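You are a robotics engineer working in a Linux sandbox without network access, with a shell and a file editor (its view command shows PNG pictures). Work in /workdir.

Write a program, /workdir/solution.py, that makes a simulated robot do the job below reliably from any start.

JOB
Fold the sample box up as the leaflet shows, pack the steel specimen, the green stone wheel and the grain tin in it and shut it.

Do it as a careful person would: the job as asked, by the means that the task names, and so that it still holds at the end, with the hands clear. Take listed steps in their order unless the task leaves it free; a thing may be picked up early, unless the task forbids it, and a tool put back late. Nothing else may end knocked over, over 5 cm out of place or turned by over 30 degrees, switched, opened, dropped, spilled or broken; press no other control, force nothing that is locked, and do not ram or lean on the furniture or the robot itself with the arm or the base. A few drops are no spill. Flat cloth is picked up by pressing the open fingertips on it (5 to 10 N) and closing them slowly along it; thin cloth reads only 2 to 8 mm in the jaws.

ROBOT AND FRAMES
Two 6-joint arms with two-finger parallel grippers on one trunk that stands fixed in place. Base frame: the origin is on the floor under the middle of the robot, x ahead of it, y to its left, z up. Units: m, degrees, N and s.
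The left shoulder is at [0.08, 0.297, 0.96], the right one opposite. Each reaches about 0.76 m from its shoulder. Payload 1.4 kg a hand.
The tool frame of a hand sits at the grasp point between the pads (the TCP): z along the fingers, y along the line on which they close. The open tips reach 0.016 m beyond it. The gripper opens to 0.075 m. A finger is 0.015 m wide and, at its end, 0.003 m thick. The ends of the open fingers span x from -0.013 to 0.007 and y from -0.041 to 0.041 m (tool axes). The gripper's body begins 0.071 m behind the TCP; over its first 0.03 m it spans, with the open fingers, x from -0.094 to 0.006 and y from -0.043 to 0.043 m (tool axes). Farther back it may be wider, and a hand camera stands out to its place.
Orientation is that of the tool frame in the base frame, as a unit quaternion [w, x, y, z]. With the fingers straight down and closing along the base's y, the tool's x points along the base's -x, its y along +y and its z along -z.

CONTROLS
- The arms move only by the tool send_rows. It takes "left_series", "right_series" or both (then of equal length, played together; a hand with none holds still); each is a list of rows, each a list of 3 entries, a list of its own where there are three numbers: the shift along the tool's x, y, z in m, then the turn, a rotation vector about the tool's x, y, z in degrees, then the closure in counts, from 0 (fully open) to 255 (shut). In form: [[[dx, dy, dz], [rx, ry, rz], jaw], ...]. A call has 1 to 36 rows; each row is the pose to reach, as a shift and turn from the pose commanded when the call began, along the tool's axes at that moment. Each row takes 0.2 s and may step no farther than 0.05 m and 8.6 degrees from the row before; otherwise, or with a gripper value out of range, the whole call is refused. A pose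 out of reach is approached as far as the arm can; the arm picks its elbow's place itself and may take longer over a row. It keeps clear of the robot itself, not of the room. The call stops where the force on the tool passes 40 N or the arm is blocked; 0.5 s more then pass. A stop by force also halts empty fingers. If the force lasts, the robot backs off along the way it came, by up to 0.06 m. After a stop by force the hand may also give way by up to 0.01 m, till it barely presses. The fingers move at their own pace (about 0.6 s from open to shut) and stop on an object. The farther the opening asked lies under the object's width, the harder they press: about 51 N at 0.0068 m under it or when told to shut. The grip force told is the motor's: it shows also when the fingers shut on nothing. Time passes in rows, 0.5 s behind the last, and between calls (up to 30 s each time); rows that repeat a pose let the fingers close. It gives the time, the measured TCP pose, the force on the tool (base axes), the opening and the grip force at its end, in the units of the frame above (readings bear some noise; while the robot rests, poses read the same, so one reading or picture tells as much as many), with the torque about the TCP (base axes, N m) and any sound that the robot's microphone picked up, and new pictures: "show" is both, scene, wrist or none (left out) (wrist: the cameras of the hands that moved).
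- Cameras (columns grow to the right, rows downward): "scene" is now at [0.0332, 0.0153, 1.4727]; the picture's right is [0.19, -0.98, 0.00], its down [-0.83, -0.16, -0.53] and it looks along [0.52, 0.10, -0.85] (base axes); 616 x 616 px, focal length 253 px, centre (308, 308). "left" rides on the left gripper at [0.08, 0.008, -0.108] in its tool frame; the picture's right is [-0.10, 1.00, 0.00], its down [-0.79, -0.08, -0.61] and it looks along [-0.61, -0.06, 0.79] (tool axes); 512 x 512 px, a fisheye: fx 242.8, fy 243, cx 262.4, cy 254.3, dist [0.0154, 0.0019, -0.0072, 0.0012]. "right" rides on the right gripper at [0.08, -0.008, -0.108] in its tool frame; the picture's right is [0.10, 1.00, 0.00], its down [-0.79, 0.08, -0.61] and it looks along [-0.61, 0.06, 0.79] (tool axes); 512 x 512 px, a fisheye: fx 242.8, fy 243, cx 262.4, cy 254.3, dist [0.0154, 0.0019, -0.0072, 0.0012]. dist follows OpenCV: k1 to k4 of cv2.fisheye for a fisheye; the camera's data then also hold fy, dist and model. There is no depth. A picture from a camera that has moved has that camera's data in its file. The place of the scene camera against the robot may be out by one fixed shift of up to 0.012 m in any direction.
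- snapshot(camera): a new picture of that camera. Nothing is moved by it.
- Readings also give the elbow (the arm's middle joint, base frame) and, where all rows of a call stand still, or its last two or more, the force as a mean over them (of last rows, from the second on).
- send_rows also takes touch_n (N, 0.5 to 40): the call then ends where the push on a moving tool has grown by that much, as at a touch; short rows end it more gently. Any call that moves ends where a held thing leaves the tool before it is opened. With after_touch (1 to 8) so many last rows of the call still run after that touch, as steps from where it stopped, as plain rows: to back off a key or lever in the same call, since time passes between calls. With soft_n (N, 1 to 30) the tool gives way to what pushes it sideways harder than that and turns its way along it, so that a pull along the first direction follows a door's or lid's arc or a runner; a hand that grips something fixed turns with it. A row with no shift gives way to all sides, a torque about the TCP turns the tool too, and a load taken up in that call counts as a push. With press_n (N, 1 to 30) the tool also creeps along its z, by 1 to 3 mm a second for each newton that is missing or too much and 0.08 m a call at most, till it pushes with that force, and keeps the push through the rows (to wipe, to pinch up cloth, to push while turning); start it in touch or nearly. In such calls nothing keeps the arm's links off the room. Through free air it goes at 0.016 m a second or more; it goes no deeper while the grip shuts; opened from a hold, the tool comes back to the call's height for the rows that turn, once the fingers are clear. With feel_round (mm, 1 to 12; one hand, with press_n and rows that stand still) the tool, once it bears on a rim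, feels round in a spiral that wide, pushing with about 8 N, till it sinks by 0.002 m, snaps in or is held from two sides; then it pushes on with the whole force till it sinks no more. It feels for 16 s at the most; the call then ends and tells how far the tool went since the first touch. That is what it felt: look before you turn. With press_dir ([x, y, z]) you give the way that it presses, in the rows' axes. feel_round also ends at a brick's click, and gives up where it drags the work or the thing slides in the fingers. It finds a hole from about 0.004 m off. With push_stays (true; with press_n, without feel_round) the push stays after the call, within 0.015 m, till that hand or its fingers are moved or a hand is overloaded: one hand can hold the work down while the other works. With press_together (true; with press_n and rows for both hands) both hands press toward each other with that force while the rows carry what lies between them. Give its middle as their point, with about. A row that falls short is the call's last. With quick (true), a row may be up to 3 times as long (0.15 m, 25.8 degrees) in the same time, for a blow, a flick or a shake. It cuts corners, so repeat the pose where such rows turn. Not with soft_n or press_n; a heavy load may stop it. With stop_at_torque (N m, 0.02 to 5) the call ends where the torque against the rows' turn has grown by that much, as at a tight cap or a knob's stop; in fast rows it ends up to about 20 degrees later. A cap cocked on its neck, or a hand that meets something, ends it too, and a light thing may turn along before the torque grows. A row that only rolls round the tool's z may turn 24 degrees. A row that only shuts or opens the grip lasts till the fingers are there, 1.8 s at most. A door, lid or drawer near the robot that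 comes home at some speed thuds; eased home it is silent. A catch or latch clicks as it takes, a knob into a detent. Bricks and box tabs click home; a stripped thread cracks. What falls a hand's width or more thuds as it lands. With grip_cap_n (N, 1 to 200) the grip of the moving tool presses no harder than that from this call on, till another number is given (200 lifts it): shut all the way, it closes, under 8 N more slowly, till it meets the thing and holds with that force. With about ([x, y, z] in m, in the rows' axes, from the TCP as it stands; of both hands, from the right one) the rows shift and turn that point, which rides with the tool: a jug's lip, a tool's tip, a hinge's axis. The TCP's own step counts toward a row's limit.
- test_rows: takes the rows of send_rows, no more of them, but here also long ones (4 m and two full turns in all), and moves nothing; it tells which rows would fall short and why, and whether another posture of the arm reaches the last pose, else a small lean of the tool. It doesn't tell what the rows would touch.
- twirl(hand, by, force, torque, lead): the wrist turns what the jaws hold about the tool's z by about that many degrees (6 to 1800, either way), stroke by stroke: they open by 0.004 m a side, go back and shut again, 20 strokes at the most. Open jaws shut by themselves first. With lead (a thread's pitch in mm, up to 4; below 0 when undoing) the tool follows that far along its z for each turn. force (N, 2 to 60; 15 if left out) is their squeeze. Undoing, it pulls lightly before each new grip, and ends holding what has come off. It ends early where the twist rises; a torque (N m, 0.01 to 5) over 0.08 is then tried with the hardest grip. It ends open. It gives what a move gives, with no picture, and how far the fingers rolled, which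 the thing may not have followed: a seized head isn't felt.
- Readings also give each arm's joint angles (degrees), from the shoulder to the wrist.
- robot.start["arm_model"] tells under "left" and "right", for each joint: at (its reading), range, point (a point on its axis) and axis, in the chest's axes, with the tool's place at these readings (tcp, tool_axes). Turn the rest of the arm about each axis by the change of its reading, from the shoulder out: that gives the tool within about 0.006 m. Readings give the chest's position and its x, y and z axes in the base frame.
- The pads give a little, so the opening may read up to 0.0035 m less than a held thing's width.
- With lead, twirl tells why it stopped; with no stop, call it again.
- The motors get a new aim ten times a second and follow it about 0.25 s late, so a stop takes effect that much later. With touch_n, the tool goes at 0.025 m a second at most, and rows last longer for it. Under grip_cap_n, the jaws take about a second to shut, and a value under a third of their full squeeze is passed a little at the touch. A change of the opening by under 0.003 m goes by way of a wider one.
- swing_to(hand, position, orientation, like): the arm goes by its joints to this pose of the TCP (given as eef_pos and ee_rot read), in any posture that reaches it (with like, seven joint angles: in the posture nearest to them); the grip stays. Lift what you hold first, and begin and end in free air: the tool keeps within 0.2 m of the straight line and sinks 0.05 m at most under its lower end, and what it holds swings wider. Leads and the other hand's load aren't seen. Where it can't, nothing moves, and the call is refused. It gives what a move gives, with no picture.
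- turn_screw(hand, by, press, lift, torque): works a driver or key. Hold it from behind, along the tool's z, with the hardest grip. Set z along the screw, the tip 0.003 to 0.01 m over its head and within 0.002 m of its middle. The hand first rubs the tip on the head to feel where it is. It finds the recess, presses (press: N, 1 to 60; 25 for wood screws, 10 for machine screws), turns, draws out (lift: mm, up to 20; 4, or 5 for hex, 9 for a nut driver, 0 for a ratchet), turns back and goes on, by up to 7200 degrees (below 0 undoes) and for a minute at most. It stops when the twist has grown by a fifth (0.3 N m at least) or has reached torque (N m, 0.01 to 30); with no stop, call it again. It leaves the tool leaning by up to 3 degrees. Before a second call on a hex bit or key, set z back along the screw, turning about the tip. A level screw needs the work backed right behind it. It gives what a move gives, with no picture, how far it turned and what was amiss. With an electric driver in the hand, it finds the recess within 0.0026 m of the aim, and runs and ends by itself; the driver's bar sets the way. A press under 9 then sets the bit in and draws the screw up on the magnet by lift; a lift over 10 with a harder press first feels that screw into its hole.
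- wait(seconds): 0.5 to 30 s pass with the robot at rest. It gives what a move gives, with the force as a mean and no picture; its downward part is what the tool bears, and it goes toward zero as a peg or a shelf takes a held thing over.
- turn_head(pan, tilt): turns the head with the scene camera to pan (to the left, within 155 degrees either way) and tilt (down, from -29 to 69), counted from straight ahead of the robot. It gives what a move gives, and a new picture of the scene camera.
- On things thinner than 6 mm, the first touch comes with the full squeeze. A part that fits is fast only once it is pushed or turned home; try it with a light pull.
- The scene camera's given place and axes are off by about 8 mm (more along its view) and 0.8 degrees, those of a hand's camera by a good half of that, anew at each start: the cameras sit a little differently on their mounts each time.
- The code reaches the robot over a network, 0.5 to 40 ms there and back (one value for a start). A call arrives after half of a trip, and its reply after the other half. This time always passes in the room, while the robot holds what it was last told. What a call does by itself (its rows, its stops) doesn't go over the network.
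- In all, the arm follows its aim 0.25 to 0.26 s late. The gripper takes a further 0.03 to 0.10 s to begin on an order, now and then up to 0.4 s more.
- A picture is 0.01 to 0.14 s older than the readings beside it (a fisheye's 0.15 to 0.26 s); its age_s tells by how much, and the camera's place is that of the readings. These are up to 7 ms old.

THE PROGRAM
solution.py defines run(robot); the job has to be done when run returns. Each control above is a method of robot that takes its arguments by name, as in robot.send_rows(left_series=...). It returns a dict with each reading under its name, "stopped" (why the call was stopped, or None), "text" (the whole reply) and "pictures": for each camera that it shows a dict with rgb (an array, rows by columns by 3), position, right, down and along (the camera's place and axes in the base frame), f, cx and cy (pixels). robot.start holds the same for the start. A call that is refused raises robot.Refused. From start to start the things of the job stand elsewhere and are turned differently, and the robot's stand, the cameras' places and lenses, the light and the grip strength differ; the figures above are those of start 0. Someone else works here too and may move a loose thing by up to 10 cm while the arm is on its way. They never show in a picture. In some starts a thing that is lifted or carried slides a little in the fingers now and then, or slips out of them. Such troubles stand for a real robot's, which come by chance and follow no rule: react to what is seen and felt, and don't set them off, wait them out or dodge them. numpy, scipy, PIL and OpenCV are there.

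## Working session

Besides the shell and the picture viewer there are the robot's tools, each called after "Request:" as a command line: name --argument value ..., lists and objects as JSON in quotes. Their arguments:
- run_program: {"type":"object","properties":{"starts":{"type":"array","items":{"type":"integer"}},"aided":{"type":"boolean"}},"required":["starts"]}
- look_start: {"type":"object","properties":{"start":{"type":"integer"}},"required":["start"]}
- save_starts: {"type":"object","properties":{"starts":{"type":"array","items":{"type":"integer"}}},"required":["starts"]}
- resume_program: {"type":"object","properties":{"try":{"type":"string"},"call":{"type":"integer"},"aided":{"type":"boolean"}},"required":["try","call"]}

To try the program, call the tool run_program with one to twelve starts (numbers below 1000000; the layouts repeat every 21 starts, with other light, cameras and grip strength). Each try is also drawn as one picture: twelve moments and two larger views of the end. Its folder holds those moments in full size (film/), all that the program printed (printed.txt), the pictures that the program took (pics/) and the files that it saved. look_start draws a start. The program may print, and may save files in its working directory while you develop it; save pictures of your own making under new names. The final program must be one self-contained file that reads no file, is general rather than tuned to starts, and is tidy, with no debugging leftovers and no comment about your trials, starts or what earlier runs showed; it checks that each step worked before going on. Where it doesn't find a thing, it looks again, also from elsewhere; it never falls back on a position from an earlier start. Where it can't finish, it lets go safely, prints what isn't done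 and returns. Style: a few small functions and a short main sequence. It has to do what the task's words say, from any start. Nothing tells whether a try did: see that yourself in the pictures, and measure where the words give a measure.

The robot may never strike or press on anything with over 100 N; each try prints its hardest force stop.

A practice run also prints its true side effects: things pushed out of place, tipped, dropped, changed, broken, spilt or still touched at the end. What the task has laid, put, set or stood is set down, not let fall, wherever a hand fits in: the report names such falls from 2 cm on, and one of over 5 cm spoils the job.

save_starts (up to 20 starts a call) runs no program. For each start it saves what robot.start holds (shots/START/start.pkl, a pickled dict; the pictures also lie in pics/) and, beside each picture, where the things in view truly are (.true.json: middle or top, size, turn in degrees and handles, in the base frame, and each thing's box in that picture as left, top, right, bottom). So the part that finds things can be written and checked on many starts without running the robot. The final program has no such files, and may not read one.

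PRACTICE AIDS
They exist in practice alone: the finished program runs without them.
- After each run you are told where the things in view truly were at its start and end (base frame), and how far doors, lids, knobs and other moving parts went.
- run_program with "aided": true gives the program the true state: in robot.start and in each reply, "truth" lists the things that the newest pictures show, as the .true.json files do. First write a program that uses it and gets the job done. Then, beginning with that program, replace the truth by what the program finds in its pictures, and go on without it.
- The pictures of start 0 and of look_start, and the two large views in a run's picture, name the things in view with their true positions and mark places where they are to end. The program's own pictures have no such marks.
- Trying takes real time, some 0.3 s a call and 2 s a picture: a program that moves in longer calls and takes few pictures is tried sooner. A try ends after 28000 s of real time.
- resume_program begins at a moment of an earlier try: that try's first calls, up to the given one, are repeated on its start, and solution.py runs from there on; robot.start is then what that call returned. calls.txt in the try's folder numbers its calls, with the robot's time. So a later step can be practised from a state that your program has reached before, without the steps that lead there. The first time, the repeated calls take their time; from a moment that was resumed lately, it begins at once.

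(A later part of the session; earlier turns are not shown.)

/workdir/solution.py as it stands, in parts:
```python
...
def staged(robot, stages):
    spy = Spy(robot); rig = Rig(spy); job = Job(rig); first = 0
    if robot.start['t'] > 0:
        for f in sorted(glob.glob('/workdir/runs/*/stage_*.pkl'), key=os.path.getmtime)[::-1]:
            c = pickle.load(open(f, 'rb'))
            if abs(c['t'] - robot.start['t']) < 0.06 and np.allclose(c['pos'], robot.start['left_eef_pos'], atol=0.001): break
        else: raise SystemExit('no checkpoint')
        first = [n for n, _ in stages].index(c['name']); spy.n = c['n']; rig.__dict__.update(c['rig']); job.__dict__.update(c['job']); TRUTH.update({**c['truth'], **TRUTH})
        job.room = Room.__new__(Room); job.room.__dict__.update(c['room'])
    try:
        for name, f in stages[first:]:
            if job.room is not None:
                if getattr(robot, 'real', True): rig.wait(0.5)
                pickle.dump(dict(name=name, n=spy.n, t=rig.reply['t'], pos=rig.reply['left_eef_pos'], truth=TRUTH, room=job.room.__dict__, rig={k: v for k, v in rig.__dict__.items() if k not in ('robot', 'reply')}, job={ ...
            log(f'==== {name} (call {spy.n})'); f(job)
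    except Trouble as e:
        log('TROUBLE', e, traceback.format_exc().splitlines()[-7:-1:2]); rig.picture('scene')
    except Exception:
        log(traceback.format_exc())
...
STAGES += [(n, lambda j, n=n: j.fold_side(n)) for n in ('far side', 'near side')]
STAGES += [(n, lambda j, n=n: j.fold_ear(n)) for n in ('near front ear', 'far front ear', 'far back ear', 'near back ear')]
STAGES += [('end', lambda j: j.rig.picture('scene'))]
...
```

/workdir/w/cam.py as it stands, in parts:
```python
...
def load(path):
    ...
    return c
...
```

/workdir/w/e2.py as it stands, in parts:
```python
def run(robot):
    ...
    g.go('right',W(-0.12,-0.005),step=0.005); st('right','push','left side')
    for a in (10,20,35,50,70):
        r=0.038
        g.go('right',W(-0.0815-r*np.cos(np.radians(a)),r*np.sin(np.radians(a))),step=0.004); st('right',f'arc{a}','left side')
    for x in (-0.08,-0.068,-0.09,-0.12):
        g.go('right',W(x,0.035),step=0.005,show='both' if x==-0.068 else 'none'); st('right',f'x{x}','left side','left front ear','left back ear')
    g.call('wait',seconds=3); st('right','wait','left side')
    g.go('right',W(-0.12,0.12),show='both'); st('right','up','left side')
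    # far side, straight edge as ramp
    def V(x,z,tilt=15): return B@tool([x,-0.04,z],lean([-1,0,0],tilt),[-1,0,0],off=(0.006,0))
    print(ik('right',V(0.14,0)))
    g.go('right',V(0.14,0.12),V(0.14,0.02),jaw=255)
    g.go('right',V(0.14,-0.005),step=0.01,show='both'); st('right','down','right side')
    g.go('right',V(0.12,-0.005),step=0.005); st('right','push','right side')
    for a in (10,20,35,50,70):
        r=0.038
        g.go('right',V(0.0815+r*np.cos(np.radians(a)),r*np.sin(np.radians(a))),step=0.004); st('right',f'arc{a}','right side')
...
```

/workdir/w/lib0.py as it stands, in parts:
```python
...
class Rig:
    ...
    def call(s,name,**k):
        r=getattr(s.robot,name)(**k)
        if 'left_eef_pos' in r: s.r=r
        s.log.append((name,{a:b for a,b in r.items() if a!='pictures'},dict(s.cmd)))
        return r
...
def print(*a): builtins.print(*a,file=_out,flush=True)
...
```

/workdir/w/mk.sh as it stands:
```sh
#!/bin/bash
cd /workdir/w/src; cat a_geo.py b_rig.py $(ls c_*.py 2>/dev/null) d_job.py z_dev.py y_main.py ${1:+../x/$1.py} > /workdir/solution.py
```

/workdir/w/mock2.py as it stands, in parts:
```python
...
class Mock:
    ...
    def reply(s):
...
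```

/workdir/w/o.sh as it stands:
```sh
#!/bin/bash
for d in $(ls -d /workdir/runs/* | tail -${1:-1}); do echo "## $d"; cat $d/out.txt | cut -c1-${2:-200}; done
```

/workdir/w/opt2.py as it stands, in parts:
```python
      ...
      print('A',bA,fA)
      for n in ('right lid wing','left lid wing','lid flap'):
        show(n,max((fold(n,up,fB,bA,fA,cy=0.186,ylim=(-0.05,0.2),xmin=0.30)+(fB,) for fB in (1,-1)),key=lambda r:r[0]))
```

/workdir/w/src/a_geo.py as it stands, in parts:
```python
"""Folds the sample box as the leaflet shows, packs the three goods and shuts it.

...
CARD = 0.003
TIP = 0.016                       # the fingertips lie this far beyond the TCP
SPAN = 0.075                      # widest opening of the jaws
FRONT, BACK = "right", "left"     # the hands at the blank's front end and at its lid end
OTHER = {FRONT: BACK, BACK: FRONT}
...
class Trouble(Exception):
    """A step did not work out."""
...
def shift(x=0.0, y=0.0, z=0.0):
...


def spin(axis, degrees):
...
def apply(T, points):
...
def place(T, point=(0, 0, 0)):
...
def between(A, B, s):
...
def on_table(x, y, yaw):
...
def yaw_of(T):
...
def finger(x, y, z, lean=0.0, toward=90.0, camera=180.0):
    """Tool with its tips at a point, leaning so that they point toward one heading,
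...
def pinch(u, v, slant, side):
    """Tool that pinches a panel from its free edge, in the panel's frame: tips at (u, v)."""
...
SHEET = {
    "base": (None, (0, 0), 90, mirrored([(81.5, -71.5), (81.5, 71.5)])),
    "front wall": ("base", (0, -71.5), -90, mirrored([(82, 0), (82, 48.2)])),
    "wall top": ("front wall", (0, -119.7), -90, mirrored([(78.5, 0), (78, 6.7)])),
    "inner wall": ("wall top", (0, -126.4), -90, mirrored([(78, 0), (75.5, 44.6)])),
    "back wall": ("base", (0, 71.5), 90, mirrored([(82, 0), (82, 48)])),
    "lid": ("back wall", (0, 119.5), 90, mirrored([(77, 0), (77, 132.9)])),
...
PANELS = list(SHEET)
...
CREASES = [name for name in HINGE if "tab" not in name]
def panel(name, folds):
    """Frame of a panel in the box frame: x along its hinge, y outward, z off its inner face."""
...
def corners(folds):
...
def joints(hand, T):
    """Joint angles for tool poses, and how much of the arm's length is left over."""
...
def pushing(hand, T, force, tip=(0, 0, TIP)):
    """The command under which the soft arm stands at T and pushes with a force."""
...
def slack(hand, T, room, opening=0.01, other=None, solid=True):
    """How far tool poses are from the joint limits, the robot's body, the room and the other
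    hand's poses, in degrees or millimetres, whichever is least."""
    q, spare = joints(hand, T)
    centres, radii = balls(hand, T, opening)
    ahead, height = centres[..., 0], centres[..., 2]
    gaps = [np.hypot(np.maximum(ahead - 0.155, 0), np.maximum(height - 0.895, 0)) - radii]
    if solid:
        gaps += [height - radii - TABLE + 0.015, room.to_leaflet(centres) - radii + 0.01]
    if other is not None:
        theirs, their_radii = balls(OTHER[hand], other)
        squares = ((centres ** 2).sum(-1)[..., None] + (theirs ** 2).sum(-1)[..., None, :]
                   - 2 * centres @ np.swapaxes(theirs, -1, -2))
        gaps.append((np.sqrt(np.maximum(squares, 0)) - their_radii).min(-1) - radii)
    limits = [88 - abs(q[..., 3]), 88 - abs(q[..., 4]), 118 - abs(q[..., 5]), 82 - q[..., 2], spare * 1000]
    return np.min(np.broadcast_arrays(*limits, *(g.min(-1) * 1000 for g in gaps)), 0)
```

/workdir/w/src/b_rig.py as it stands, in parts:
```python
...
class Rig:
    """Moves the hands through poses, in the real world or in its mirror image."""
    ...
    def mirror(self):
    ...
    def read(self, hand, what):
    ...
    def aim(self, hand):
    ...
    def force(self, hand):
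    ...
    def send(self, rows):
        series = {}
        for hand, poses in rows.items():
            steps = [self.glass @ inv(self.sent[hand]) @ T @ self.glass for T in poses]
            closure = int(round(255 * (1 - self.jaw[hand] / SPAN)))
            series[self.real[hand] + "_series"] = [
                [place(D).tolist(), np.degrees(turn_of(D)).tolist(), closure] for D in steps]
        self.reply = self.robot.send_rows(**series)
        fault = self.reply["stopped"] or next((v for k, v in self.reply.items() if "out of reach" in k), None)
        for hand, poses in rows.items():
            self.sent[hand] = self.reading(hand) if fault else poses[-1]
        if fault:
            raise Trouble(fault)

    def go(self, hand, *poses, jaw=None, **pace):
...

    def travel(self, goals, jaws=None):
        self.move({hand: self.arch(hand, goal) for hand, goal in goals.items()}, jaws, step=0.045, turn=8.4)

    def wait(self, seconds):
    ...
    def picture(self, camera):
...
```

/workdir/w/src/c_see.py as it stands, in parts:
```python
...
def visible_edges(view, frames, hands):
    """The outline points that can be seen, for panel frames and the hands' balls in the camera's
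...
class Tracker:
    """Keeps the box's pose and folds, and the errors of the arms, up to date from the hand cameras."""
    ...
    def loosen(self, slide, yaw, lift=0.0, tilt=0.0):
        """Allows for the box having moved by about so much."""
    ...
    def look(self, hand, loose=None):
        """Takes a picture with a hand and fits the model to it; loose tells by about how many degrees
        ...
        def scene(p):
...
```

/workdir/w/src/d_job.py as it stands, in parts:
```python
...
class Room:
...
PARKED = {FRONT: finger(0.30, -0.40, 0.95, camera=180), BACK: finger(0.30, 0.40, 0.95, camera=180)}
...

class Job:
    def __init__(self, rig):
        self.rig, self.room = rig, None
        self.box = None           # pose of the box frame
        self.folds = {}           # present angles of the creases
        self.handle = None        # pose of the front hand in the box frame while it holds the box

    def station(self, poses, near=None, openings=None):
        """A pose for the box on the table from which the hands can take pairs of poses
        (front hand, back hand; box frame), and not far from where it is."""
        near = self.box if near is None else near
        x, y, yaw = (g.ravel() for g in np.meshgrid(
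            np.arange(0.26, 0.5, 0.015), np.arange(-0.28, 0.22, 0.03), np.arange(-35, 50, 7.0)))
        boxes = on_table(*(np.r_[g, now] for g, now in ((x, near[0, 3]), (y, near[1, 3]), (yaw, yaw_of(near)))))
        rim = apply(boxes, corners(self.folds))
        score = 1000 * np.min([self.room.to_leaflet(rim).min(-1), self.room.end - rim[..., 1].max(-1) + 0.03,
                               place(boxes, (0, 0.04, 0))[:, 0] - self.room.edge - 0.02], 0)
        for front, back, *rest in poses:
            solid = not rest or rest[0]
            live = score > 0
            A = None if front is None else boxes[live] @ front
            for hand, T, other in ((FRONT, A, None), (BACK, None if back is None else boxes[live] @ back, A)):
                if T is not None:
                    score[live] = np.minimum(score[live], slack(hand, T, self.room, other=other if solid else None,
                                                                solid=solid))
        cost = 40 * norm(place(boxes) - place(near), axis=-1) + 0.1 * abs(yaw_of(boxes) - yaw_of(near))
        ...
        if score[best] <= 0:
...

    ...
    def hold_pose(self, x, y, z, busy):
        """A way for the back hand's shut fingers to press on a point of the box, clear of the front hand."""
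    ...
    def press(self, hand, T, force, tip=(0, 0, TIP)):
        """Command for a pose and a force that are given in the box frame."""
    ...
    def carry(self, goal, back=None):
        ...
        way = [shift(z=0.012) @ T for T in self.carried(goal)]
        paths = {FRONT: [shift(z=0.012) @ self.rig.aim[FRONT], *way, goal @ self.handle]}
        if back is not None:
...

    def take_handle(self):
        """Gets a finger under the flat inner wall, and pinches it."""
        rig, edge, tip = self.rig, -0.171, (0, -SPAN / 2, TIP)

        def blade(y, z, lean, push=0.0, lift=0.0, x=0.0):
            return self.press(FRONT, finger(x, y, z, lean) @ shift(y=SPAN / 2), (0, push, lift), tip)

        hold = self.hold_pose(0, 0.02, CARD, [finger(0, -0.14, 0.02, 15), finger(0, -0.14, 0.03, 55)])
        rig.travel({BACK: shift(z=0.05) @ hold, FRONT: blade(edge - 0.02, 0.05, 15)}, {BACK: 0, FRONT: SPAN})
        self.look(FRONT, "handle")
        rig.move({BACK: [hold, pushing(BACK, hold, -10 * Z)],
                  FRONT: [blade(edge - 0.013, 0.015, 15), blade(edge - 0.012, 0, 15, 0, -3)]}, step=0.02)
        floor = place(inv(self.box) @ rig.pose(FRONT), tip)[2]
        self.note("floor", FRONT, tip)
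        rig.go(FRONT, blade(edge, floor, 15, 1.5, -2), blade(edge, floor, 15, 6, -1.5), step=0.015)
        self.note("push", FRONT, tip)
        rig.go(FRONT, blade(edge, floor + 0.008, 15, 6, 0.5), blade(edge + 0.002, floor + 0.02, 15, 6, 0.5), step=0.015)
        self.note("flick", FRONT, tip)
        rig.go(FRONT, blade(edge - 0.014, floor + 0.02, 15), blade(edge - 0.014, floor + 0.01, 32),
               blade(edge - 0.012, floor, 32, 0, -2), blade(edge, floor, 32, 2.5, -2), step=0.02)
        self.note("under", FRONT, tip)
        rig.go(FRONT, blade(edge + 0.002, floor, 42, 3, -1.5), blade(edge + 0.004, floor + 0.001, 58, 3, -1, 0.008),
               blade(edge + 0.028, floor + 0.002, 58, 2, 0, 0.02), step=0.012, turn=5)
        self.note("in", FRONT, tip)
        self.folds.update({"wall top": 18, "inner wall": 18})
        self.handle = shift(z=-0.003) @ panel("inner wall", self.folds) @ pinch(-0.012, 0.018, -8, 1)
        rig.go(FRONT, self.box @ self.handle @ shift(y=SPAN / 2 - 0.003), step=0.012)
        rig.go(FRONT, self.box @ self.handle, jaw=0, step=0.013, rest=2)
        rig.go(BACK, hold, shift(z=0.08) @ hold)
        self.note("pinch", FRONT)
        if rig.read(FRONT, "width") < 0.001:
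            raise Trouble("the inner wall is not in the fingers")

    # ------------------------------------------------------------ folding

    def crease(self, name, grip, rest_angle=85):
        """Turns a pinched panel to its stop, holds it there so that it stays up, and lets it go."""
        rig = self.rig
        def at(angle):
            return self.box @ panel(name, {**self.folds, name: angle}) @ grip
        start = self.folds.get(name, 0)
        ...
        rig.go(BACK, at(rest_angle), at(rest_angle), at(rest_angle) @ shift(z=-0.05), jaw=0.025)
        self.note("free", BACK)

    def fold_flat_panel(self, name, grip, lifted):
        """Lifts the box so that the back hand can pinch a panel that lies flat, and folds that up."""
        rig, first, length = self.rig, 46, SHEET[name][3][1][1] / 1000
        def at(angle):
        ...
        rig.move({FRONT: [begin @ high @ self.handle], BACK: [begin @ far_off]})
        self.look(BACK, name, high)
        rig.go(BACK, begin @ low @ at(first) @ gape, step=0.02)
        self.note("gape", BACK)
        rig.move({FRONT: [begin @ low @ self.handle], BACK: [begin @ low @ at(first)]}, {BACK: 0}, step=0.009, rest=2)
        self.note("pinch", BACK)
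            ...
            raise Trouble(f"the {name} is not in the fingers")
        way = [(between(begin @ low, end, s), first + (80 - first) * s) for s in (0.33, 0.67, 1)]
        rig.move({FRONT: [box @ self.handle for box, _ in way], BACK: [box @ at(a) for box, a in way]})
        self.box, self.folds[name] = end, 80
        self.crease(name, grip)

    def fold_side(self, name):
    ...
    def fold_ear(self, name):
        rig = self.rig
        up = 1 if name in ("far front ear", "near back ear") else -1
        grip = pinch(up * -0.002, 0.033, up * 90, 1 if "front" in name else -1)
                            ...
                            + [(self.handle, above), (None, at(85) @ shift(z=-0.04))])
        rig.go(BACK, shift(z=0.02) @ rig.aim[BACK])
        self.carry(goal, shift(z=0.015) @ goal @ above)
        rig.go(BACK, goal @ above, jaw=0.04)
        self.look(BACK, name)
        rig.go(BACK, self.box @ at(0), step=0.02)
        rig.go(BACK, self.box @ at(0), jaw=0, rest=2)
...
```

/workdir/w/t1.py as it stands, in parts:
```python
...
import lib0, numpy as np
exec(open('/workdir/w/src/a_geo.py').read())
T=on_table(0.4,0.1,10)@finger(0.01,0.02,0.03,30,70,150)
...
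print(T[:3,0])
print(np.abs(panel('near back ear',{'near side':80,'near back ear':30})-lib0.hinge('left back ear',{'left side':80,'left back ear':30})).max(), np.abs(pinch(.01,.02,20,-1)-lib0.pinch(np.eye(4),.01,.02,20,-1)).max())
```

```bash
cd /workdir/w; python3 - <<'E'
s=open('src/d_job.py').read()
s=s.replace("rig.aim[FRONT]","rig.aim(FRONT)").replace("rig.aim[BACK]","rig.aim(BACK)")
a=s.index('class Job:'); b=s.index('    def station')
s=s[:a]+'''class Job(Tracker):
    def __init__(self, rig, room, box):
        super().__init__(rig, box)
        self.room = room
        self.handle = None        # pose of the front hand in the box frame while it holds the box

    def lookouts(self, hand, count):
        """Unlike poses from which a hand's camera sees much of the flat blank."""
        rng, n = np.random.default_rng(0), 2500
        middle = place(self.box, (0, 0.06, 0))
        poses = finger(*rng.uniform((0.25, middle[1] - 0.3, 0.82, 0, 0, 0),
                                    (0.5, middle[1] + 0.3, 0.9, 50, 360, 360), (n, 6)).T)
        rim = apply(inv(poses @ shift(0.08, 0, -0.108) @ spin("y", -25)), apply(self.box, corners({})))
        good = ((rim[..., 2] > 0.7 * norm(rim, axis=-1)) & (norm(rim, axis=-1) < 0.4)).mean(-1)
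        good[slack(hand, poses, self.room, SPAN, PARKED[OTHER[hand]]) < 25] = 0
        poses = poses[np.argsort(-good)[:120]]
        q = joints(hand, poses)[0] * (1, 1, 1, 1, 1, 0.5)
        chosen = [0]
        while len(chosen) < count:
            chosen.append(np.argmax(norm(q[:, None] - q[chosen], axis=-1).min(1)))
        return poses[sorted(chosen, key=lambda i: q[i, 5])]

    def calibrate(self, hand):
        """Learns the errors of an arm's joints from views of the blank."""
        fits = 0
        for pose in self.lookouts(hand, 5):
            self.rig.travel({hand: pose}, {hand: SPAN}, rest=1)
            fits += self.look(hand) is not None
        self.rig.travel({hand: PARKED[hand]})
        if fits < 2:
            raise Trouble("the blank could not be measured")

'''+s[b:]
a=s.index('    def take_handle'); b=s.index('    # ------------------------------------------------------------ folding')
s=s[:a]+'''    def take_handle(self):
        """Bends the flat inner wall up by its cut edge, gets a finger under it, and pinches it."""
        rig, edge, tip = self.rig, -0.171, (0.007, -SPAN / 2, TIP)

        def blade(y, z, lean, push=0.0, lift=0.0, cock=0.0):
            """The trailing finger at a point; cocked, one corner of it is both lowest and foremost."""
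            T = shift(-0.005, y, z) @ spin("z", -15 * cock) @ spin("y", -8 * cock) @ finger(0, 0, 0, lean)
            return self.press(FRONT, T @ shift(-tip[0], -tip[1]), (0, push, lift), tip)

        def raised(angle):
            c, s = np.cos(np.radians(angle)), np.sin(np.radians(angle))
            return blade(edge + 0.091 * (1 - c), floor + 0.091 * s, 12, 4.5 * c + 1.2 * s, 1.2 * c - 4.5 * s, 1)

        hold = self.hold_pose(0, 0.02, CARD, [finger(0, -0.14, 0.02, 15), finger(0, -0.14, 0.03, 55)])
        rig.travel({BACK: shift(z=0.05) @ hold, FRONT: blade(edge - 0.025, 0.05, 12, cock=1)}, {BACK: 0, FRONT: SPAN})
        rig.go(BACK, hold, pushing(BACK, hold, -10 * Z), step=0.02)
        self.loosen(0.002, 0.5)
        self.look(FRONT)
        rig.go(FRONT, blade(edge - 0.012, 0.015, 12, cock=1), blade(edge - 0.011, 0, 12, 0, -3, 1), step=0.02)
        floor = place(inv(self.box) @ rig.pose(FRONT), tip)[2]
        self.note("floor", FRONT, tip)
        rig.go(FRONT, blade(edge, floor, 12, 1.5, -2, 1), blade(edge, floor, 12, 4.5, -1.5, 1), step=0.015)
        self.note("push", FRONT, tip)
        rig.go(FRONT, *map(raised, (4, 11, 19, 27)), step=0.015)
        self.note("flick", FRONT, tip)
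        rig.wait(1)
        rig.go(FRONT, blade(edge - 0.02, 0.04, 12, cock=1), blade(edge - 0.025, 0.025, 50), rest=1)
        self.loosen(0.003, 1)
        self.look(FRONT, {"front wall": 4, "wall top": 2, "inner wall": 2})
        rig.go(FRONT, blade(edge - 0.012, 0.008, 50), blade(edge - 0.01, 0, 50, 0, -1.5), blade(edge + 0.018, 0.001, 54, 1, -1),
               step=0.015)
        self.note("under", FRONT, tip)
        self.folds.update({"front wall": 0.01, "wall top": 18, "inner wall": 18})
        self.handle = shift(z=-0.002) @ panel("inner wall", self.folds) @ pinch(-0.012, 0.018, -8, 1)
        rig.go(FRONT, self.box @ self.handle @ shift(y=SPAN / 2 - 0.003), step=0.012)
        self.note("in", FRONT, tip)
        rig.go(FRONT, self.box @ self.handle, jaw=0, step=0.013, rest=2)
        self.note("pinch", FRONT)
        if rig.read(FRONT, "width") < 0.001:
            raise Trouble("the inner wall is not in the fingers")
        self.look(FRONT, {"front wall": 4, "wall top": 8, "inner wall": 8})
        self.handle = inv(self.box) @ rig.aim(FRONT)
        rig.go(BACK, hold, shift(z=0.08) @ hold)
        self.note("free", FRONT)

'''+s[b:]
s=s.replace('''        self.look(BACK, name, high)
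''','''        self.box = begin @ high
        self.loosen(0.006, 2, 0.006, 2)
        self.look(BACK)
        seen = self.box @ inv(high)
''')
s=s.replace('''rig.go(BACK, begin @ low @ at(first) @ gape, step=0.02)''','''rig.go(BACK, seen @ low @ at(first) @ gape, step=0.02)''')
s=s.replace('''BACK: [begin @ low @ at(first)]}, {BACK: 0}''','''BACK: [seen @ low @ at(first)]}, {BACK: 0}''')
s=s.replace('''BACK: [box @ at(a) for box, a in way]})
        self.box, self.folds[name] = end, 80''','''BACK: [box @ off @ at(a) for box, a in way]})
        self.box, self.folds[name] = end @ off, 80''')
s=s.replace('''        way = [(between(begin @ low''','''        off = inv(begin) @ seen
        off = shift(*place(off)[:2]) @ spin("z", yaw_of(off))
        self.placed = end
        way = [(between(begin @ low''')
s=s.replace('''        self.look(BACK, name)
''','''        self.loosen(0.005, 2, 0.001, 0.5)
        self.look(BACK, {name: 4, SHEET[name][0]: 6})
''')
s=s.replace('''        self.note("free", BACK)
''','''        self.note("free", BACK)
        self.loosen(0.005, 2, 0.001, 0.5)
        self.look(BACK, {name: 10})
''')
open('src/d_job.py','w').write(s)
s=open('src/b_rig.py').read()
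s=s.replace("def travel(self, goals, jaws=None):","def travel(self, goals, jaws=None, rest=0):").replace("step=0.045, turn=8.4)","step=0.045, turn=8.4, rest=rest)")
open('src/b_rig.py','w').write(s)
E
cat > src/z_dev.py <<'E'


# ---------------------------------------------------------------- development only
import pickle, glob, os, builtins, traceback, copy
np.set_printoptions(suppress=True, precision=3, linewidth=200)
_out = open('out.txt', 'w')
def log(*a): builtins.print(*a, file=_out, flush=True)
TRUTH = {}; SEEN = {}
SHORT = {'far side':'S','near side':'s','far front ear':'Ef','near front ear':'ef','far back ear':'Eb','near back ear':'eb','front wall':'F','wall top':'T','inner wall':'I','back wall':'B','lid':'lid','flap':'flap','far wing':'W','near wing':'w'}
class Spy:
    def __init__(s, robot): s._r = robot; s.start = robot.start; s.Refused = robot.Refused; s.n = 0; s.absorb(robot.start)
    def absorb(s, r):
        for t in r.get('truth', []) or []: TRUTH[t['name']] = t
        for k, v in r.items():
            if 'sound' in k or 'heard' in k: log('   SOUND', k, v)
    def __getattr__(s, name):
        def f(**k):
            r = getattr(s._r, name)(**k); s.n += 1; s.absorb(r); return r
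        return f
def true_box(rig):
    t = TRUTH['sample box']; return rig.glass @ on_table(t['centre'][0], t['centre'][1], t['yaw']) @ rig.glass @ (spin('z', 180) if rig.glass[1, 1] < 0 else np.eye(4))
def true_folds(rig):
    far, near = ('right', 'left') if rig.glass[1, 1] > 0 else ('left', 'right')
    names = {n: 'sample box ' + n.replace('far', far).replace('near', near).replace('wing', 'lid wing').replace('flap', 'lid flap') for n in SHORT}
    return {n: TRUTH[k]['now'] for n, k in names.items() if k in TRUTH}
LAST = {}
def truth_text(self):
    if 'sample box' not in TRUTH: return ''
    t = TRUTH['sample box']; D = inv(self.box) @ self.__dict__.get('bias', np.eye(4)) @ true_box(self.rig)
    s = " box(%d %d) y%d z%d t%s " % (*(place(D)[:2] * 1000).round(), round(yaw_of(D)), round((t['centre'][2] - 0.741) * 1000), t['tilt'])
    for n, a in true_folds(self.rig).items():
        if abs(a - LAST.get(n, 0)) > 2: s += f"{SHORT[n]}={a:.0f} "; LAST[n] = a
    return s
def note(self, tag, hand, tip=(0, 0, TIP)):
    rig = self.rig
    log(f"{tag:6s} t={rig.reply['t']:.0f} {hand[0]} (%d %d %.1f) F(%.1f %.1f %.1f) w={rig.read(hand, 'width') * 1000:.1f}" % (*(place(inv(self.box) @ rig.pose(hand), tip) * 1000).round(1), *(rig.force(hand) @ self.box[:3, :3])) + truth_text(self))
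Job.note = note
def debug(self, hand, view, scene, mean, p, hands, found, missed):
    img = view.shot['rgb'].copy()
    for q, cols in ((mean, ((255, 255, 0),) * 2), (p, ((255, 0, 0), (0, 0, 255)))):
        _, _, px, _, oc = visible_edges(view, scene(q), hands)
        for x, o in zip(px, oc): cv2.circle(img, (int(x[0] * 8 + .5), int(x[1] * 8 + .5)), 7, cols[int(o)], -1, cv2.LINE_AA, 3)
    tag = f"{self.rig.robot.n:03d}"
    cv2.imwrite(f"fit_{tag}.jpg", img[..., ::-1])
    pickle.dump(dict(shot=view.shot, hand=hand, job={k: v for k, v in self.__dict__.items() if k not in ('rig', 'room')}, rig={k: v for k, v in self.rig.__dict__.items() if k != 'robot'}, truth=TRUTH, loose=self.last_loose), open(f'look_{tag}.pkl', 'wb'))
    tf = true_folds(self.rig)
    self.said = f"look{tag} {hand[0]} {found.sum():.0f}/{missed.sum():.0f} d(%d %d %d|%.0f %.0f %.0f) " % (*(p[12:15] * 1000).round(), *np.degrees(p[15:18])) + ' '.join(f"{SHORT[n]}:{a:.0f}/{tf.get(n, np.nan):.0f}" for n, a in zip(CREASES, p[24:]) if n in (self.last_loose or {}) or abs(a - tf.get(n, a)) > 4)
Tracker.debug = debug
_look = Tracker.look
def dev_look(self, hand, loose=None, *a, **k):
    self.last_loose = loose
    if not getattr(self.rig.robot._r, 'real', True): self.rig.picture(hand); return dict.fromkeys(PANELS, 1.0)
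    r = _look(self, hand, loose, *a, **k)
    log(self.said + ('' if r is not None else ' FAILED') + truth_text(self))
    return r
Tracker.look = dev_look
def staged(robot, begin, stages):
    spy = Spy(robot); rig = Rig(spy); first = 0
    try:
        if robot.start['t'] > 0:
            for f in sorted(glob.glob('/workdir/runs/*/stage_*.pkl'), key=os.path.getmtime)[::-1]:
                c = pickle.load(open(f, 'rb'))
                if abs(c['t'] - robot.start['t']) < 0.06 and np.allclose(c['pos'], robot.start['left_eef_pos'], atol=0.001): break
            else: raise SystemExit('no checkpoint')
            first = [n for n, _ in stages].index(c['name']); spy.n = c['n']; rig.__dict__.update(c['rig']); TRUTH.update({**c['truth'], **TRUTH})
            job = Job(rig, Room.__new__(Room), None); job.room.__dict__.update(c['room']); job.__dict__.update(c['job'])
        else: job = begin(rig)
        for name, f in stages[first:]:
            if getattr(robot, 'real', True): rig.wait(0.5)
            pickle.dump(dict(name=name, n=spy.n, t=rig.reply['t'], pos=rig.reply['left_eef_pos'], truth=TRUTH, room=job.room.__dict__, rig={k: v for k, v in rig.__dict__.items() if k not in ('robot', 'reply')}, job={k: v for k, v in job.__dict__.items() if k not in ('rig', 'room')}), open(f'stage_{spy.n:03d}.pkl', 'wb'))
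            log(f'==== {name} (call {spy.n})'); f(job)
    except Trouble as e:
        log('TROUBLE', e, [l.split(', ', 1)[1] for l in traceback.format_exc().splitlines() if l.startswith('  File')][2:]); rig.picture('scene')
    except Exception:
        log(traceback.format_exc())
E
cat > src/y_main.py <<'E'
def begin(rig):
    t = TRUTH['sample box']
    if abs(t['yaw']) > 90: rig.mirror()
    box = true_box(rig); x = box[0, 3]
    rig.travel(PARKED)
    log('box', place(box), yaw_of(box))
    return Job(rig, Room(x - 0.2, x + 0.2, 0.44), box)
def calib(job):
    job.calibrate(FRONT); job.calibrate(BACK)
    job.bias = job.box @ inv(true_box(job.rig)); log('errors', job.errors.round(1).tolist(), [len(m) for m in job.mounts.values()])
STAGES = [('calib', calib), ('handle', lambda j: j.take_handle())]
STAGES += [(n, lambda j, n=n: j.fold_side(n)) for n in ('far side', 'near side')]
STAGES += [(n, lambda j, n=n: j.fold_ear(n)) for n in ('near front ear', 'far front ear', 'far back ear', 'near back ear')]
STAGES += [('end', lambda j: j.rig.picture('scene'))]
def run(robot): staged(robot, begin, STAGES)
E
./mk.sh; python3 mock2.py 18
```

```text
box [0.359 0.009 0.74 ] 5.0
==== calib (call 1)
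errors [[0.0, 0.0, 0.0, 0.0, 0.0, 0.0], [0.0, 0.0, 0.0, 0.0, 0.0, 0.0]] [0, 0]
==== handle (call 23)
hold 12 330 120 slack 47.0
  MOCK call 29 right other -1.0 row 3 of 4
==== far side (call 37)
station [0.305 0.02 ] 28.0 slack 23.0
station [ 0.38 -0.04] 7.0 slack 25.0
==== near side (call 49)
station [0.44 0.05] 7.0 slack 17.0
station [0.335 0.05 ] 21.0 slack 19.0
==== near front ear (call 61)
station [0.365 0.08 ] -14.0 slack 24.0
==== far front ear (call 72)
station [0.38 0.14] -14.0 slack 11.0
==== far back ear (call 83)
station [0.365 0.14 ] -14.0 slack 24.0
==== near back ear (call 94)
station [0.365 0.14 ] -14.0 slack 28.0
==== end (call 105)
mock time 191 calls 106
```

Request:
run_program --starts '[18]' --aided true

```text
start 18: the program ran to its end; ended at 55 s after 32 calls; force stops 0; side effects: sample box is still touched; picture: runs/028_start18/film.png
truly, at the start (base frame, m): sample box middle [0.359, 0.009, 0.741], turned 5.0 degrees; steel specimen middle [0.538, -0.221, 0.75], turned 108.0 degrees; sample box inside top [0.359, 0.011, 0.743], turned 5.0 degrees; green stone wheel middle [0.395, -0.275, 0.749], turned 56.0 degrees; grain tin middle [0.439, 0.456, 0.749], turned 141.0 degrees; sample box inner wall middle [0.372, -0.14, 0.741], turned to 0.0 degrees (shut 90.0, open 0.0); sample box lid middle [0.344, 0.195, 0.741], turned to 0.0 degrees (shut 90.0, open 0.0); sample box wall top middle [0.37, -0.113, 0.741], turned to -0.0 degrees (shut 90.0, open 0.0); sample box back wall middle [0.352, 0.105, 0.741], turned to -0.0 degrees (shut 90.0, open 0.0); sample box front wall middle [0.367, -0.086, 0.741], turned to -0.0 degrees (shut 90.0, open 0.0); sample box right lid wing middle [0.439, 0.206, 0.741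], turned to 0.0 degrees (shut 90.0, open 0.0); sample box right back ear middle [0.457, 0.113, 0.741], turned to 0.0 degrees (shut 90.0, open 0.0); sample box left lid wing middle [0.249, 0.19, 0.741], turned to 0.0 degrees (shut 90.0, open 0.0); sample box lid flap middle [0.337, 0.281, 0.741], turned to 0.0 degrees (shut 90.0, open 0.0); sample box left front ear middle [0.262, -0.096, 0.741], turned to -0.0 degrees (shut 90.0, open 0.0); sample box left back ear middle [0.246, 0.096, 0.741], turned to 0.0 degrees (shut 90.0, open 0.0)
truly, at the end (base frame, m): sample box middle [0.359, 0.01, 0.741], turned 5.0 degrees; steel specimen middle [0.538, -0.221, 0.75], turned 108.0 degrees; sample box inside top [0.359, 0.012, 0.743], turned 5.0 degrees; green stone wheel middle [0.395, -0.275, 0.749], turned 56.0 degrees; grain tin middle [0.439, 0.456, 0.749], turned 141.0 degrees; sample box inner wall middle [0.372, -0.138, 0.757], turned to 4.7 degrees (shut 90.0, open 0.0); sample box wall top middle [0.369, -0.112, 0.749], turned to 5.4 degrees (shut 90.0, open 0.0); sample box front wall middle [0.367, -0.085, 0.745], turned to 8.2 degrees (shut 90.0, open 0.0); sample box back wall middle [0.351, 0.106, 0.741], turned to 0.0 degrees (shut 90.0, open 0.0); sample box left side middle [0.254, 0.001, 0.742], turned to 0.0 degrees (shut 90.0, open 0.0); sample box right side middle [0.465, 0.019, 0.742], turned to 0.0 degrees (shut 90.0, open 0.0); sample box right front ear middle [0.473, -0.078, 0.742], turned to -0.0 degrees (shut 90.0, open 0.0); sample box left front ear middle [0.262, -0.096, 0.742], turned to -0.0 degrees (shut 90.0, open 0.0); sample box left back ear middle [0.246, 0.096, 0.742], turned to 0.0 degrees (shut 90.0, open 0.0); sample box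 right back ear middle [0.457, 0.114, 0.742], turned to 0.0 degrees (shut 90.0, open 0.0); sample box lid middle [0.344, 0.196, 0.742], turned to -0.0 degrees (shut 90.0, open 0.0)
truly, parts that move: sample box inner wall turns from 90 (shut) to 0 (open) degrees: 0 at the start, 0 to 4.7 on the way, 4.7 at the end; sample box lid turns from 90 (shut) to 0 (open) degrees: 0 at the start, 0 to 0 on the way, -0 at the end; sample box wall top turns from 90 (shut) to 0 (open) degrees: -0 at the start, -0 to 5.4 on the way, 5.4 at the end; sample box back wall turns from 90 (shut) to 0 (open) degrees: -0 at the start, -0 to -0 on the way, 0 at the end; sample box front wall turns from 90 (shut) to 0 (open) degrees: -0 at the start, -0 to 8.2 on the way, 8.2 at the end; sample box right lid wing turns from 90 (shut) to 0 (open) degrees: 0 at the start, 0 to 0 on the way, 0 at the end; sample box right back ear turns from 90 (shut) to 0 (open) degrees: 0 at the start, 0 to 0 on the way, 0 at the end; sample box left lid wing turns from 90 (shut) to 0 (open) degrees: 0 at the start, 0 to 0 on the way, 0 at the end
```

```bash
cd /workdir; w/o.sh
```

```text
## /workdir/runs/028_start18
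box [0.359 0.009 0.74 ] 5.0
==== calib (call 2)
look004 r 235/23 d(-5 -1 0|0 -0 1)  box(5 1) y-1 z0 t0 
look006 r 207/0 d(-8 0 0|0 0 -2)  box(14 2) y1 z0 t0 
look008 r 173/0 d(0 1 0|0 0 -0)  box(13 1) y1 z0 t0 
look010 r 258/1 d(1 1 0|0 0 0)  box(12 0) y1 z0 t0 
look012 r 192/2 d(0 1 0|0 0 0)  box(13 -1) y1 z0 t0 
look015 l 268/5 d(-1 0 0|0 -0 0)  box(14 0) y0 z0 t0 
look017 l 266/22 d(2 -2 0|-0 0 -0)  box(12 2) y1 z0 t0 
look019 l 274/0 d(0 0 0|0 0 -0)  box(12 2) y1 z0 t0 
look021 l 164/3 d(-1 0 0|-0 -0 0)  box(12 2) y1 z0 t0 
look023 l 189/8 d(0 -1 0|-0 0 -0)  box(12 3) y1 z0 t0 
errors [[-1.9, 1.0, 0.3, 3.3, 2.4, 0.6], [1.0, -0.3, 1.8, 0.5, -3.5, 3.2]] [4, 3]
==== handle (call 25)
hold 0 30 180 slack 35.0
look028 r 101/0 d(0 1 0|0 0 0)  box(0 -1) y0 z0 t0 
floor  t=53 r (-8 -184 -1.1) F(-0.1 -0.9 5.1) w=75.0 box(0 -1) y0 z0 t0 
push   t=54 r (-6 -167 -0.2) F(1.3 -4.0 -0.2) w=75.0 box(0 0) y0 z0 t0 
TROUBLE row 4 (row 4: the arm would meet the other arm; short by 0.012 m and 0.0 degrees) ['line 638, in take_handle', 'line 293, in go', 'line 276, in move', 'line 290, in send']
```

```bash
cd /workdir/w; python3 - <<'E'
s=open('src/d_job.py').read()
s=s.replace("hold = self.hold_pose(0, 0.02, CARD, [finger(0, -0.14, 0.02, 15), finger(0, -0.14, 0.03, 55)])","hold = self.hold_pose(0, 0.05, CARD, [finger(0, -0.06, 0.04, 15), finger(0, -0.12, 0.03, 55)])")
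open('src/d_job.py','w').write(s)
s=open('src/a_geo.py').read()
s=s.replace("- their_radii).min(-1) - radii)","- their_radii).min(-1) - radii - 0.008)")
open('src/a_geo.py','w').write(s)
s=open('src/b_rig.py').read()
s=s.replace("            raise Trouble(fault)","            log([l for l in self.reply['text'].splitlines() if 'row' in l or 'command' in l])\n            raise Trouble(fault)")
open('src/b_rig.py','w').write(s)
E
./mk.sh; python3 mock2.py 18 | grep -v ====
```

```text
box [0.359 0.009 0.74 ] 5.0
errors [[0.0, 0.0, 0.0, 0.0, 0.0, 0.0], [0.0, 0.0, 0.0, 0.0, 0.0, 0.0]] [0, 0]
hold 12 240 180 slack 36.0
station [0.305 0.02 ] 28.0 slack 23.0
station [ 0.38 -0.04] 7.0 slack 25.0
station [0.44 0.05] 7.0 slack 17.0
station [0.335 0.05 ] 21.0 slack 19.0
station [0.365 0.05 ] -14.0 slack 20.0
station [0.365 0.14 ] -14.0 slack 10.0
  MOCK call 74 left other -0.0 row 12 of 15
  MOCK call 74 right other -0.0 row 12 of 15
station [0.365 0.14 ] -14.0 slack 24.0
station [0.365 0.14 ] -14.0 slack 28.0
mock time 191 calls 106
```

Request:
resume_program --try "028_start18" --call 25 --aided true

```text
start 18: the program ran to its end; ended at 65 s after 14 calls; force stops 0; side effects: sample box is still touched; picture: runs/029_start18/film.png
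truly, at the start (base frame, m): sample box middle [0.359, 0.009, 0.741], turned 5.0 degrees; steel specimen middle [0.538, -0.221, 0.75], turned 108.0 degrees; sample box inside top [0.359, 0.011, 0.743], turned 5.0 degrees; green stone wheel middle [0.395, -0.275, 0.749], turned 56.0 degrees; grain tin middle [0.439, 0.456, 0.749], turned 141.0 degrees; sample box inner wall middle [0.372, -0.14, 0.741], turned to 0.0 degrees (shut 90.0, open 0.0); sample box lid middle [0.344, 0.195, 0.741], turned to 0.0 degrees (shut 90.0, open 0.0); sample box wall top middle [0.37, -0.113, 0.741], turned to -0.0 degrees (shut 90.0, open 0.0); sample box back wall middle [0.352, 0.105, 0.741], turned to -0.0 degrees (shut 90.0, open 0.0); sample box front wall middle [0.367, -0.086, 0.741], turned to -0.0 degrees (shut 90.0, open 0.0); sample box right lid wing middle [0.439, 0.206, 0.741], turned to 0.0 degrees (shut 90.0, open 0.0); sample box right back ear middle [0.457, 0.113, 0.741], turned to 0.0 degrees (shut 90.0, open 0.0); sample box left lid wing middle [0.249, 0.19, 0.741], turned to 0.0 degrees (shut 90.0, open 0.0); sample box lid flap middle [0.337, 0.281, 0.741], turned to 0.0 degrees (shut 90.0, open 0.0); sample box left front ear middle [0.262, -0.096, 0.741], turned to -0.0 degrees (shut 90.0, open 0.0); sample box left back ear middle [0.246, 0.096, 0.741], turned to 0.0 degrees (shut 90.0, open 0.0)
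truly, at the end (base frame, m): sample box middle [0.36, 0.028, 0.741], turned 9.0 degrees; steel specimen middle [0.538, -0.221, 0.75], turned 108.0 degrees; sample box inside top [0.36, 0.03, 0.743], turned 9.0 degrees; green stone wheel middle [0.395, -0.275, 0.749], turned 56.0 degrees; grain tin middle [0.439, 0.456, 0.749], turned 141.0 degrees; sample box inner wall middle [0.383, -0.12, 0.742], turned to 0.6 degrees (shut 90.0, open 0.0); sample box back wall middle [0.346, 0.123, 0.741], turned to 0.1 degrees (shut 90.0, open 0.0); sample box wall top middle [0.379, -0.094, 0.742], turned to 0.5 degrees (shut 90.0, open 0.0); sample box front wall middle [0.375, -0.067, 0.742], turned to 0.2 degrees (shut 90.0, open 0.0); sample box right back ear middle [0.451, 0.138, 0.742], turned to 0.3 degrees (shut 90.0, open 0.0); sample box left back ear middle [0.242, 0.107, 0.742], turned to 0.3 degrees (shut 90.0, open 0.0); sample box right side middle [0.465, 0.044, 0.742], turned to 0.2 degrees (shut 90.0, open 0.0); sample box left side middle [0.256, 0.013, 0.742], turned to 0.3 degrees (shut 90.0, open 0.0); sample box left front ear middle [0.271, -0.084, 0.742], turned to -0.0 degrees (shut 90.0, open 0.0); sample box right front ear middle [0.479, -0.053, 0.742], turned to -0.0 degrees (shut 90.0, open 0.0); sample box lid middle [0.333, 0.212, 0.742], turned to -0.1 degrees (shut 90.0, open 0.0)
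truly, parts that move: sample box inner wall turns from 90 (shut) to 0 (open) degrees: 0 at the start, 0 to 0.6 on the way, 0.6 at the end; sample box lid turns from 90 (shut) to 0 (open) degrees: 0 at the start, -0.1 to 0 on the way, -0.1 at the end; sample box wall top turns from 90 (shut) to 0 (open) degrees: -0 at the start, -0 to 0.5 on the way, 0.5 at the end; sample box back wall turns from 90 (shut) to 0 (open) degrees: -0 at the start, -0 to 0.1 on the way, 0.1 at the end; sample box front wall turns from 90 (shut) to 0 (open) degrees: -0 at the start, -0 to 0.2 on the way, 0.2 at the end; sample box right lid wing turns from 90 (shut) to 0 (open) degrees: 0 at the start, 0 to 0 on the way, 0 at the end; sample box right back ear turns from 90 (shut) to 0 (open) degrees: 0 at the start, 0 to 0.3 on the way, 0.3 at the end; sample box left lid wing turns from 90 (shut) to 0 (open) degrees: 0 at the start, 0 to 0 on the way, 0 at the end
```

```bash
cd /workdir; w/o.sh
```

```text
## /workdir/runs/029_start18
==== handle (call 26)
hold 12 270 180 slack 41.0
look029 r 114/0 d(0 1 0|0 0 0)  box(0 -1) y0 z0 t0 
floor  t=54 r (-8 -184 -1.0) F(-1.0 -1.2 7.0) w=75.0 box(0 -1) y0 z0 t0 
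push   t=55 r (-6 -168 -0.5) F(-1.1 -3.1 0.5) w=75.0 box(0 0) y0 z0 t0 
flick  t=56 r (-1 -143 39.2) F(0.7 0.3 -1.0) w=75.0 box(0 0) y0 z0 t0 
look035 r 273/20 d(-1 -1 0|0 0 0) F:0/-0 T:0/0 I:-0/0 box(2 1) y0 z0 t0 
under  t=62 r (-1 -166 0.6) F(-0.9 -6.4 4.4) w=75.0 box(2 1) y0 z0 t0 
in     t=63 r (3 -161 1.8) F(0.0 -8.6 3.9) w=75.0 box(3 6) y1 z0 t0 
pinch  t=65 r (11 -143 10.4) F(-0.9 0.8 1.0) w=0.2 box(4 19) y4 z0 t0 
TROUBLE the inner wall is not in the fingers ['line 655, in take_handle']
```

```bash
cd /workdir/w; cat > x/3.py <<'E'
def edge_z():
    f={n:TRUTH['sample box '+n]['now'] for n in ('front wall','wall top','inner wall')}
    return round(place(panel('inner wall',f),(0,0.0446,0))[2]*1000-1.5,1)
def exp(self):
    rig, edge, tip = self.rig, -0.171, (0.007, -SPAN / 2, TIP)
    def blade(y, z, lean, push=0.0, lift=0.0, cock=1.0):
        T = shift(x0, y, z) @ spin("z", -15 * cock) @ spin("y", -8 * cock) @ finger(0, 0, 0, lean)
        return self.press(FRONT, T @ shift(-tip[0], -tip[1]), (0, push, lift), tip)
    x0=-0.005
    hold = self.hold_pose(0, 0.05, CARD, [finger(0, -0.06, 0.04, 15), finger(0, -0.12, 0.03, 55)])
    rig.travel({BACK: shift(z=0.05) @ hold, FRONT: blade(edge - 0.025, 0.05, 12)}, {BACK: 0, FRONT: SPAN})
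    rig.go(BACK, hold, pushing(BACK, hold, -12 * Z), step=0.02)
    def st(): return " | %.1f %.1f (%.1f %.1f) e=%.1f" % (*(place(inv(self.box) @ rig.pose(FRONT), tip)[1:]*1000), *(rig.force(FRONT) @ self.box[:3, :3])[1:], edge_z())
    for k in range(4):
      for var,L in (('A',12),('B',12),('C',6)):
        x0=-0.015+0.008*k; gap=0.007+0.002*k
        rig.go(FRONT, blade(edge - gap, 0.015, L), blade(edge - gap, 0, L, 0, -3), step=0.02); s=var+st()
        floor = place(inv(self.box) @ rig.pose(FRONT), tip)[2]
        if var=='A': rig.go(FRONT, blade(edge, floor, L, 1.5, -2), blade(edge, floor, L, 4.5, -1.5), step=0.015)
        else: rig.go(FRONT, blade(edge, floor, L, 3, -3.5), blade(edge, floor, L, 6, -3.5), step=0.008)
        s+=st()
        rig.go(FRONT, blade(edge, floor+0.002, L, 4.5, 0),blade(edge, floor+0.008, L, 4.5, 0.8), step=0.015); log(s+st())
        rig.go(FRONT, blade(edge-0.012, 0.02, L), blade(edge+0.008, 0.02, L), blade(edge+0.008, 0.003, L,0,-3), blade(edge+0.008, 0.02, L), step=0.02)
STAGES=[('calib',None),('handle',exp)]
E
./mk.sh 3
```

```text
(no output)
```

Request:
resume_program --try "028_start18" --call 25 --aided true

```text
start 18: the program ran to its end; ended at 124 s after 51 calls; force stops 0; side effects: sample box is still touched; picture: runs/030_start18/film.png
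truly, at the start (base frame, m): sample box middle [0.359, 0.009, 0.741], turned 5.0 degrees; steel specimen middle [0.538, -0.221, 0.75], turned 108.0 degrees; sample box inside top [0.359, 0.011, 0.743], turned 5.0 degrees; green stone wheel middle [0.395, -0.275, 0.749], turned 56.0 degrees; grain tin middle [0.439, 0.456, 0.749], turned 141.0 degrees; sample box inner wall middle [0.372, -0.14, 0.741], turned to 0.0 degrees (shut 90.0, open 0.0); sample box lid middle [0.344, 0.195, 0.741], turned to 0.0 degrees (shut 90.0, open 0.0); sample box wall top middle [0.37, -0.113, 0.741], turned to -0.0 degrees (shut 90.0, open 0.0); sample box back wall middle [0.352, 0.105, 0.741], turned to -0.0 degrees (shut 90.0, open 0.0); sample box front wall middle [0.367, -0.086, 0.741], turned to -0.0 degrees (shut 90.0, open 0.0); sample box right lid wing middle [0.439, 0.206, 0.741], turned to 0.0 degrees (shut 90.0, open 0.0); sample box right back ear middle [0.457, 0.113, 0.741], turned to 0.0 degrees (shut 90.0, open 0.0); sample box left lid wing middle [0.249, 0.19, 0.741], turned to 0.0 degrees (shut 90.0, open 0.0); sample box lid flap middle [0.337, 0.281, 0.741], turned to 0.0 degrees (shut 90.0, open 0.0); sample box left front ear middle [0.262, -0.096, 0.741], turned to -0.0 degrees (shut 90.0, open 0.0); sample box left back ear middle [0.246, 0.096, 0.741], turned to 0.0 degrees (shut 90.0, open 0.0)
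truly, at the end (base frame, m): sample box middle [0.36, 0.012, 0.741], turned 5.0 degrees; steel specimen middle [0.538, -0.221, 0.75], turned 108.0 degrees; sample box inside top [0.359, 0.013, 0.743], turned 5.0 degrees; green stone wheel middle [0.395, -0.275, 0.749], turned 56.0 degrees; grain tin middle [0.439, 0.456, 0.749], turned 141.0 degrees; sample box inner wall middle [0.373, -0.138, 0.743], turned to 1.3 degrees (shut 90.0, open 0.0); sample box back wall middle [0.351, 0.107, 0.741], turned to 0.1 degrees (shut 90.0, open 0.0); sample box wall top middle [0.37, -0.111, 0.742], turned to 1.2 degrees (shut 90.0, open 0.0); sample box front wall middle [0.368, -0.084, 0.742], turned to 0.3 degrees (shut 90.0, open 0.0); sample box right front ear middle [0.473, -0.076, 0.742], turned to -0.0 degrees (shut 90.0, open 0.0); sample box right back ear middle [0.456, 0.116, 0.742], turned to 0.0 degrees (shut 90.0, open 0.0); sample box left back ear middle [0.246, 0.097, 0.742], turned to 0.1 degrees (shut 90.0, open 0.0); sample box right side middle [0.465, 0.021, 0.742], turned to 0.0 degrees (shut 90.0, open 0.0); sample box left side middle [0.254, 0.002, 0.742], turned to 0.0 degrees (shut 90.0, open 0.0); sample box lid middle [0.343, 0.197, 0.742], turned to -0.1 degrees (shut 90.0, open 0.0); sample box left front ear middle [0.263, -0.095, 0.742], turned to -0.0 degrees (shut 90.0, open 0.0)
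truly, parts that move: sample box inner wall turns from 90 (shut) to 0 (open) degrees: 0 at the start, 0 to 1.4 on the way, 1.3 at the end; sample box lid turns from 90 (shut) to 0 (open) degrees: 0 at the start, -0.1 to 0 on the way, -0.1 at the end; sample box wall top turns from 90 (shut) to 0 (open) degrees: -0 at the start, -0 to 1.5 on the way, 1.2 at the end; sample box back wall turns from 90 (shut) to 0 (open) degrees: -0 at the start, -0 to 0.1 on the way, 0.1 at the end; sample box front wall turns from 90 (shut) to 0 (open) degrees: -0 at the start, -0 to 3.7 on the way, 0.3 at the end; sample box right lid wing turns from 90 (shut) to 0 (open) degrees: 0 at the start, 0 to 0 on the way, 0 at the end; sample box right back ear turns from 90 (shut) to 0 (open) degrees: 0 at the start, 0 to 0 on the way, 0 at the end; sample box left lid wing turns from 90 (shut) to 0 (open) degrees: 0 at the start, 0 to 0 on the way, 0 at the end
```

```bash
cd /workdir; w/o.sh
```

```text
## /workdir/runs/030_start18
==== handle (call 26)
hold 12 270 180 slack 41.0
A | -180.1 -2.3 (-0.6 3.3) e=0.2 | -167.7 -1.9 (-3.8 0.2) e=0.0 | -167.9 3.1 (-3.1 -1.2) e=4.6
B | -180.6 -2.2 (0.2 2.6) e=2.7 | -166.6 -2.0 (-6.0 2.2) e=2.4 | -167.1 4.9 (-3.4 -0.5) e=8.4
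C | -178.0 -2.4 (0.4 1.1) e=2.3 | -166.9 -2.5 (-4.9 2.0) e=2.2 | -167.4 3.8 (-3.9 -0.5) e=7.7
A | -181.7 -2.2 (-0.7 2.4) e=2.3 | -167.3 -2.2 (-4.6 1.3) e=1.7 | -166.9 3.3 (-2.6 -0.4) e=6.5
B | -181.7 -2.1 (-0.5 -0.2) e=2.7 | -166.1 -2.5 (-5.7 3.4) e=2.4 | -166.7 4.0 (-3.4 -0.9) e=8.0
C | -180.9 -0.7 (-0.2 0.4) e=2.1 | -166.4 -2.6 (-4.9 1.2) e=2.1 | -166.8 4.6 (-2.4 -0.4) e=8.5
A | -183.1 -2.5 (0.1 1.1) e=2.3 | -166.7 -2.3 (-3.7 1.9) e=1.7 | -166.3 3.7 (-3.8 -0.2) e=6.9
B | -183.5 -2.6 (-0.6 1.5) e=2.6 | -166.1 -2.3 (-5.1 4.5) e=2.0 | -166.1 4.0 (-2.7 -0.8) e=7.1
C | -181.7 -2.5 (-0.6 0.1) e=2.4 | -165.6 -2.8 (-4.7 1.4) e=2.3 | -166.2 2.0 (-3.0 -1.6) e=6.1
A | -185.5 -2.9 (-0.0 0.7) e=2.6 | -166.1 -2.2 (-3.5 -0.1) e=2.6 | -165.5 4.5 (-2.8 -0.3) e=8.7
B | -185.9 -2.7 (0.3 -0.0) e=2.3 | -165.4 -2.5 (-5.2 2.1) e=2.0 | -165.9 3.8 (-3.0 -1.2) e=7.7
C | -184.3 -2.7 (-0.2 0.4) e=2.4 | -165.2 -2.7 (-5.0 -0.1) e=2.6 | -165.6 2.9 (-3.3 -1.4) e=7.2
```

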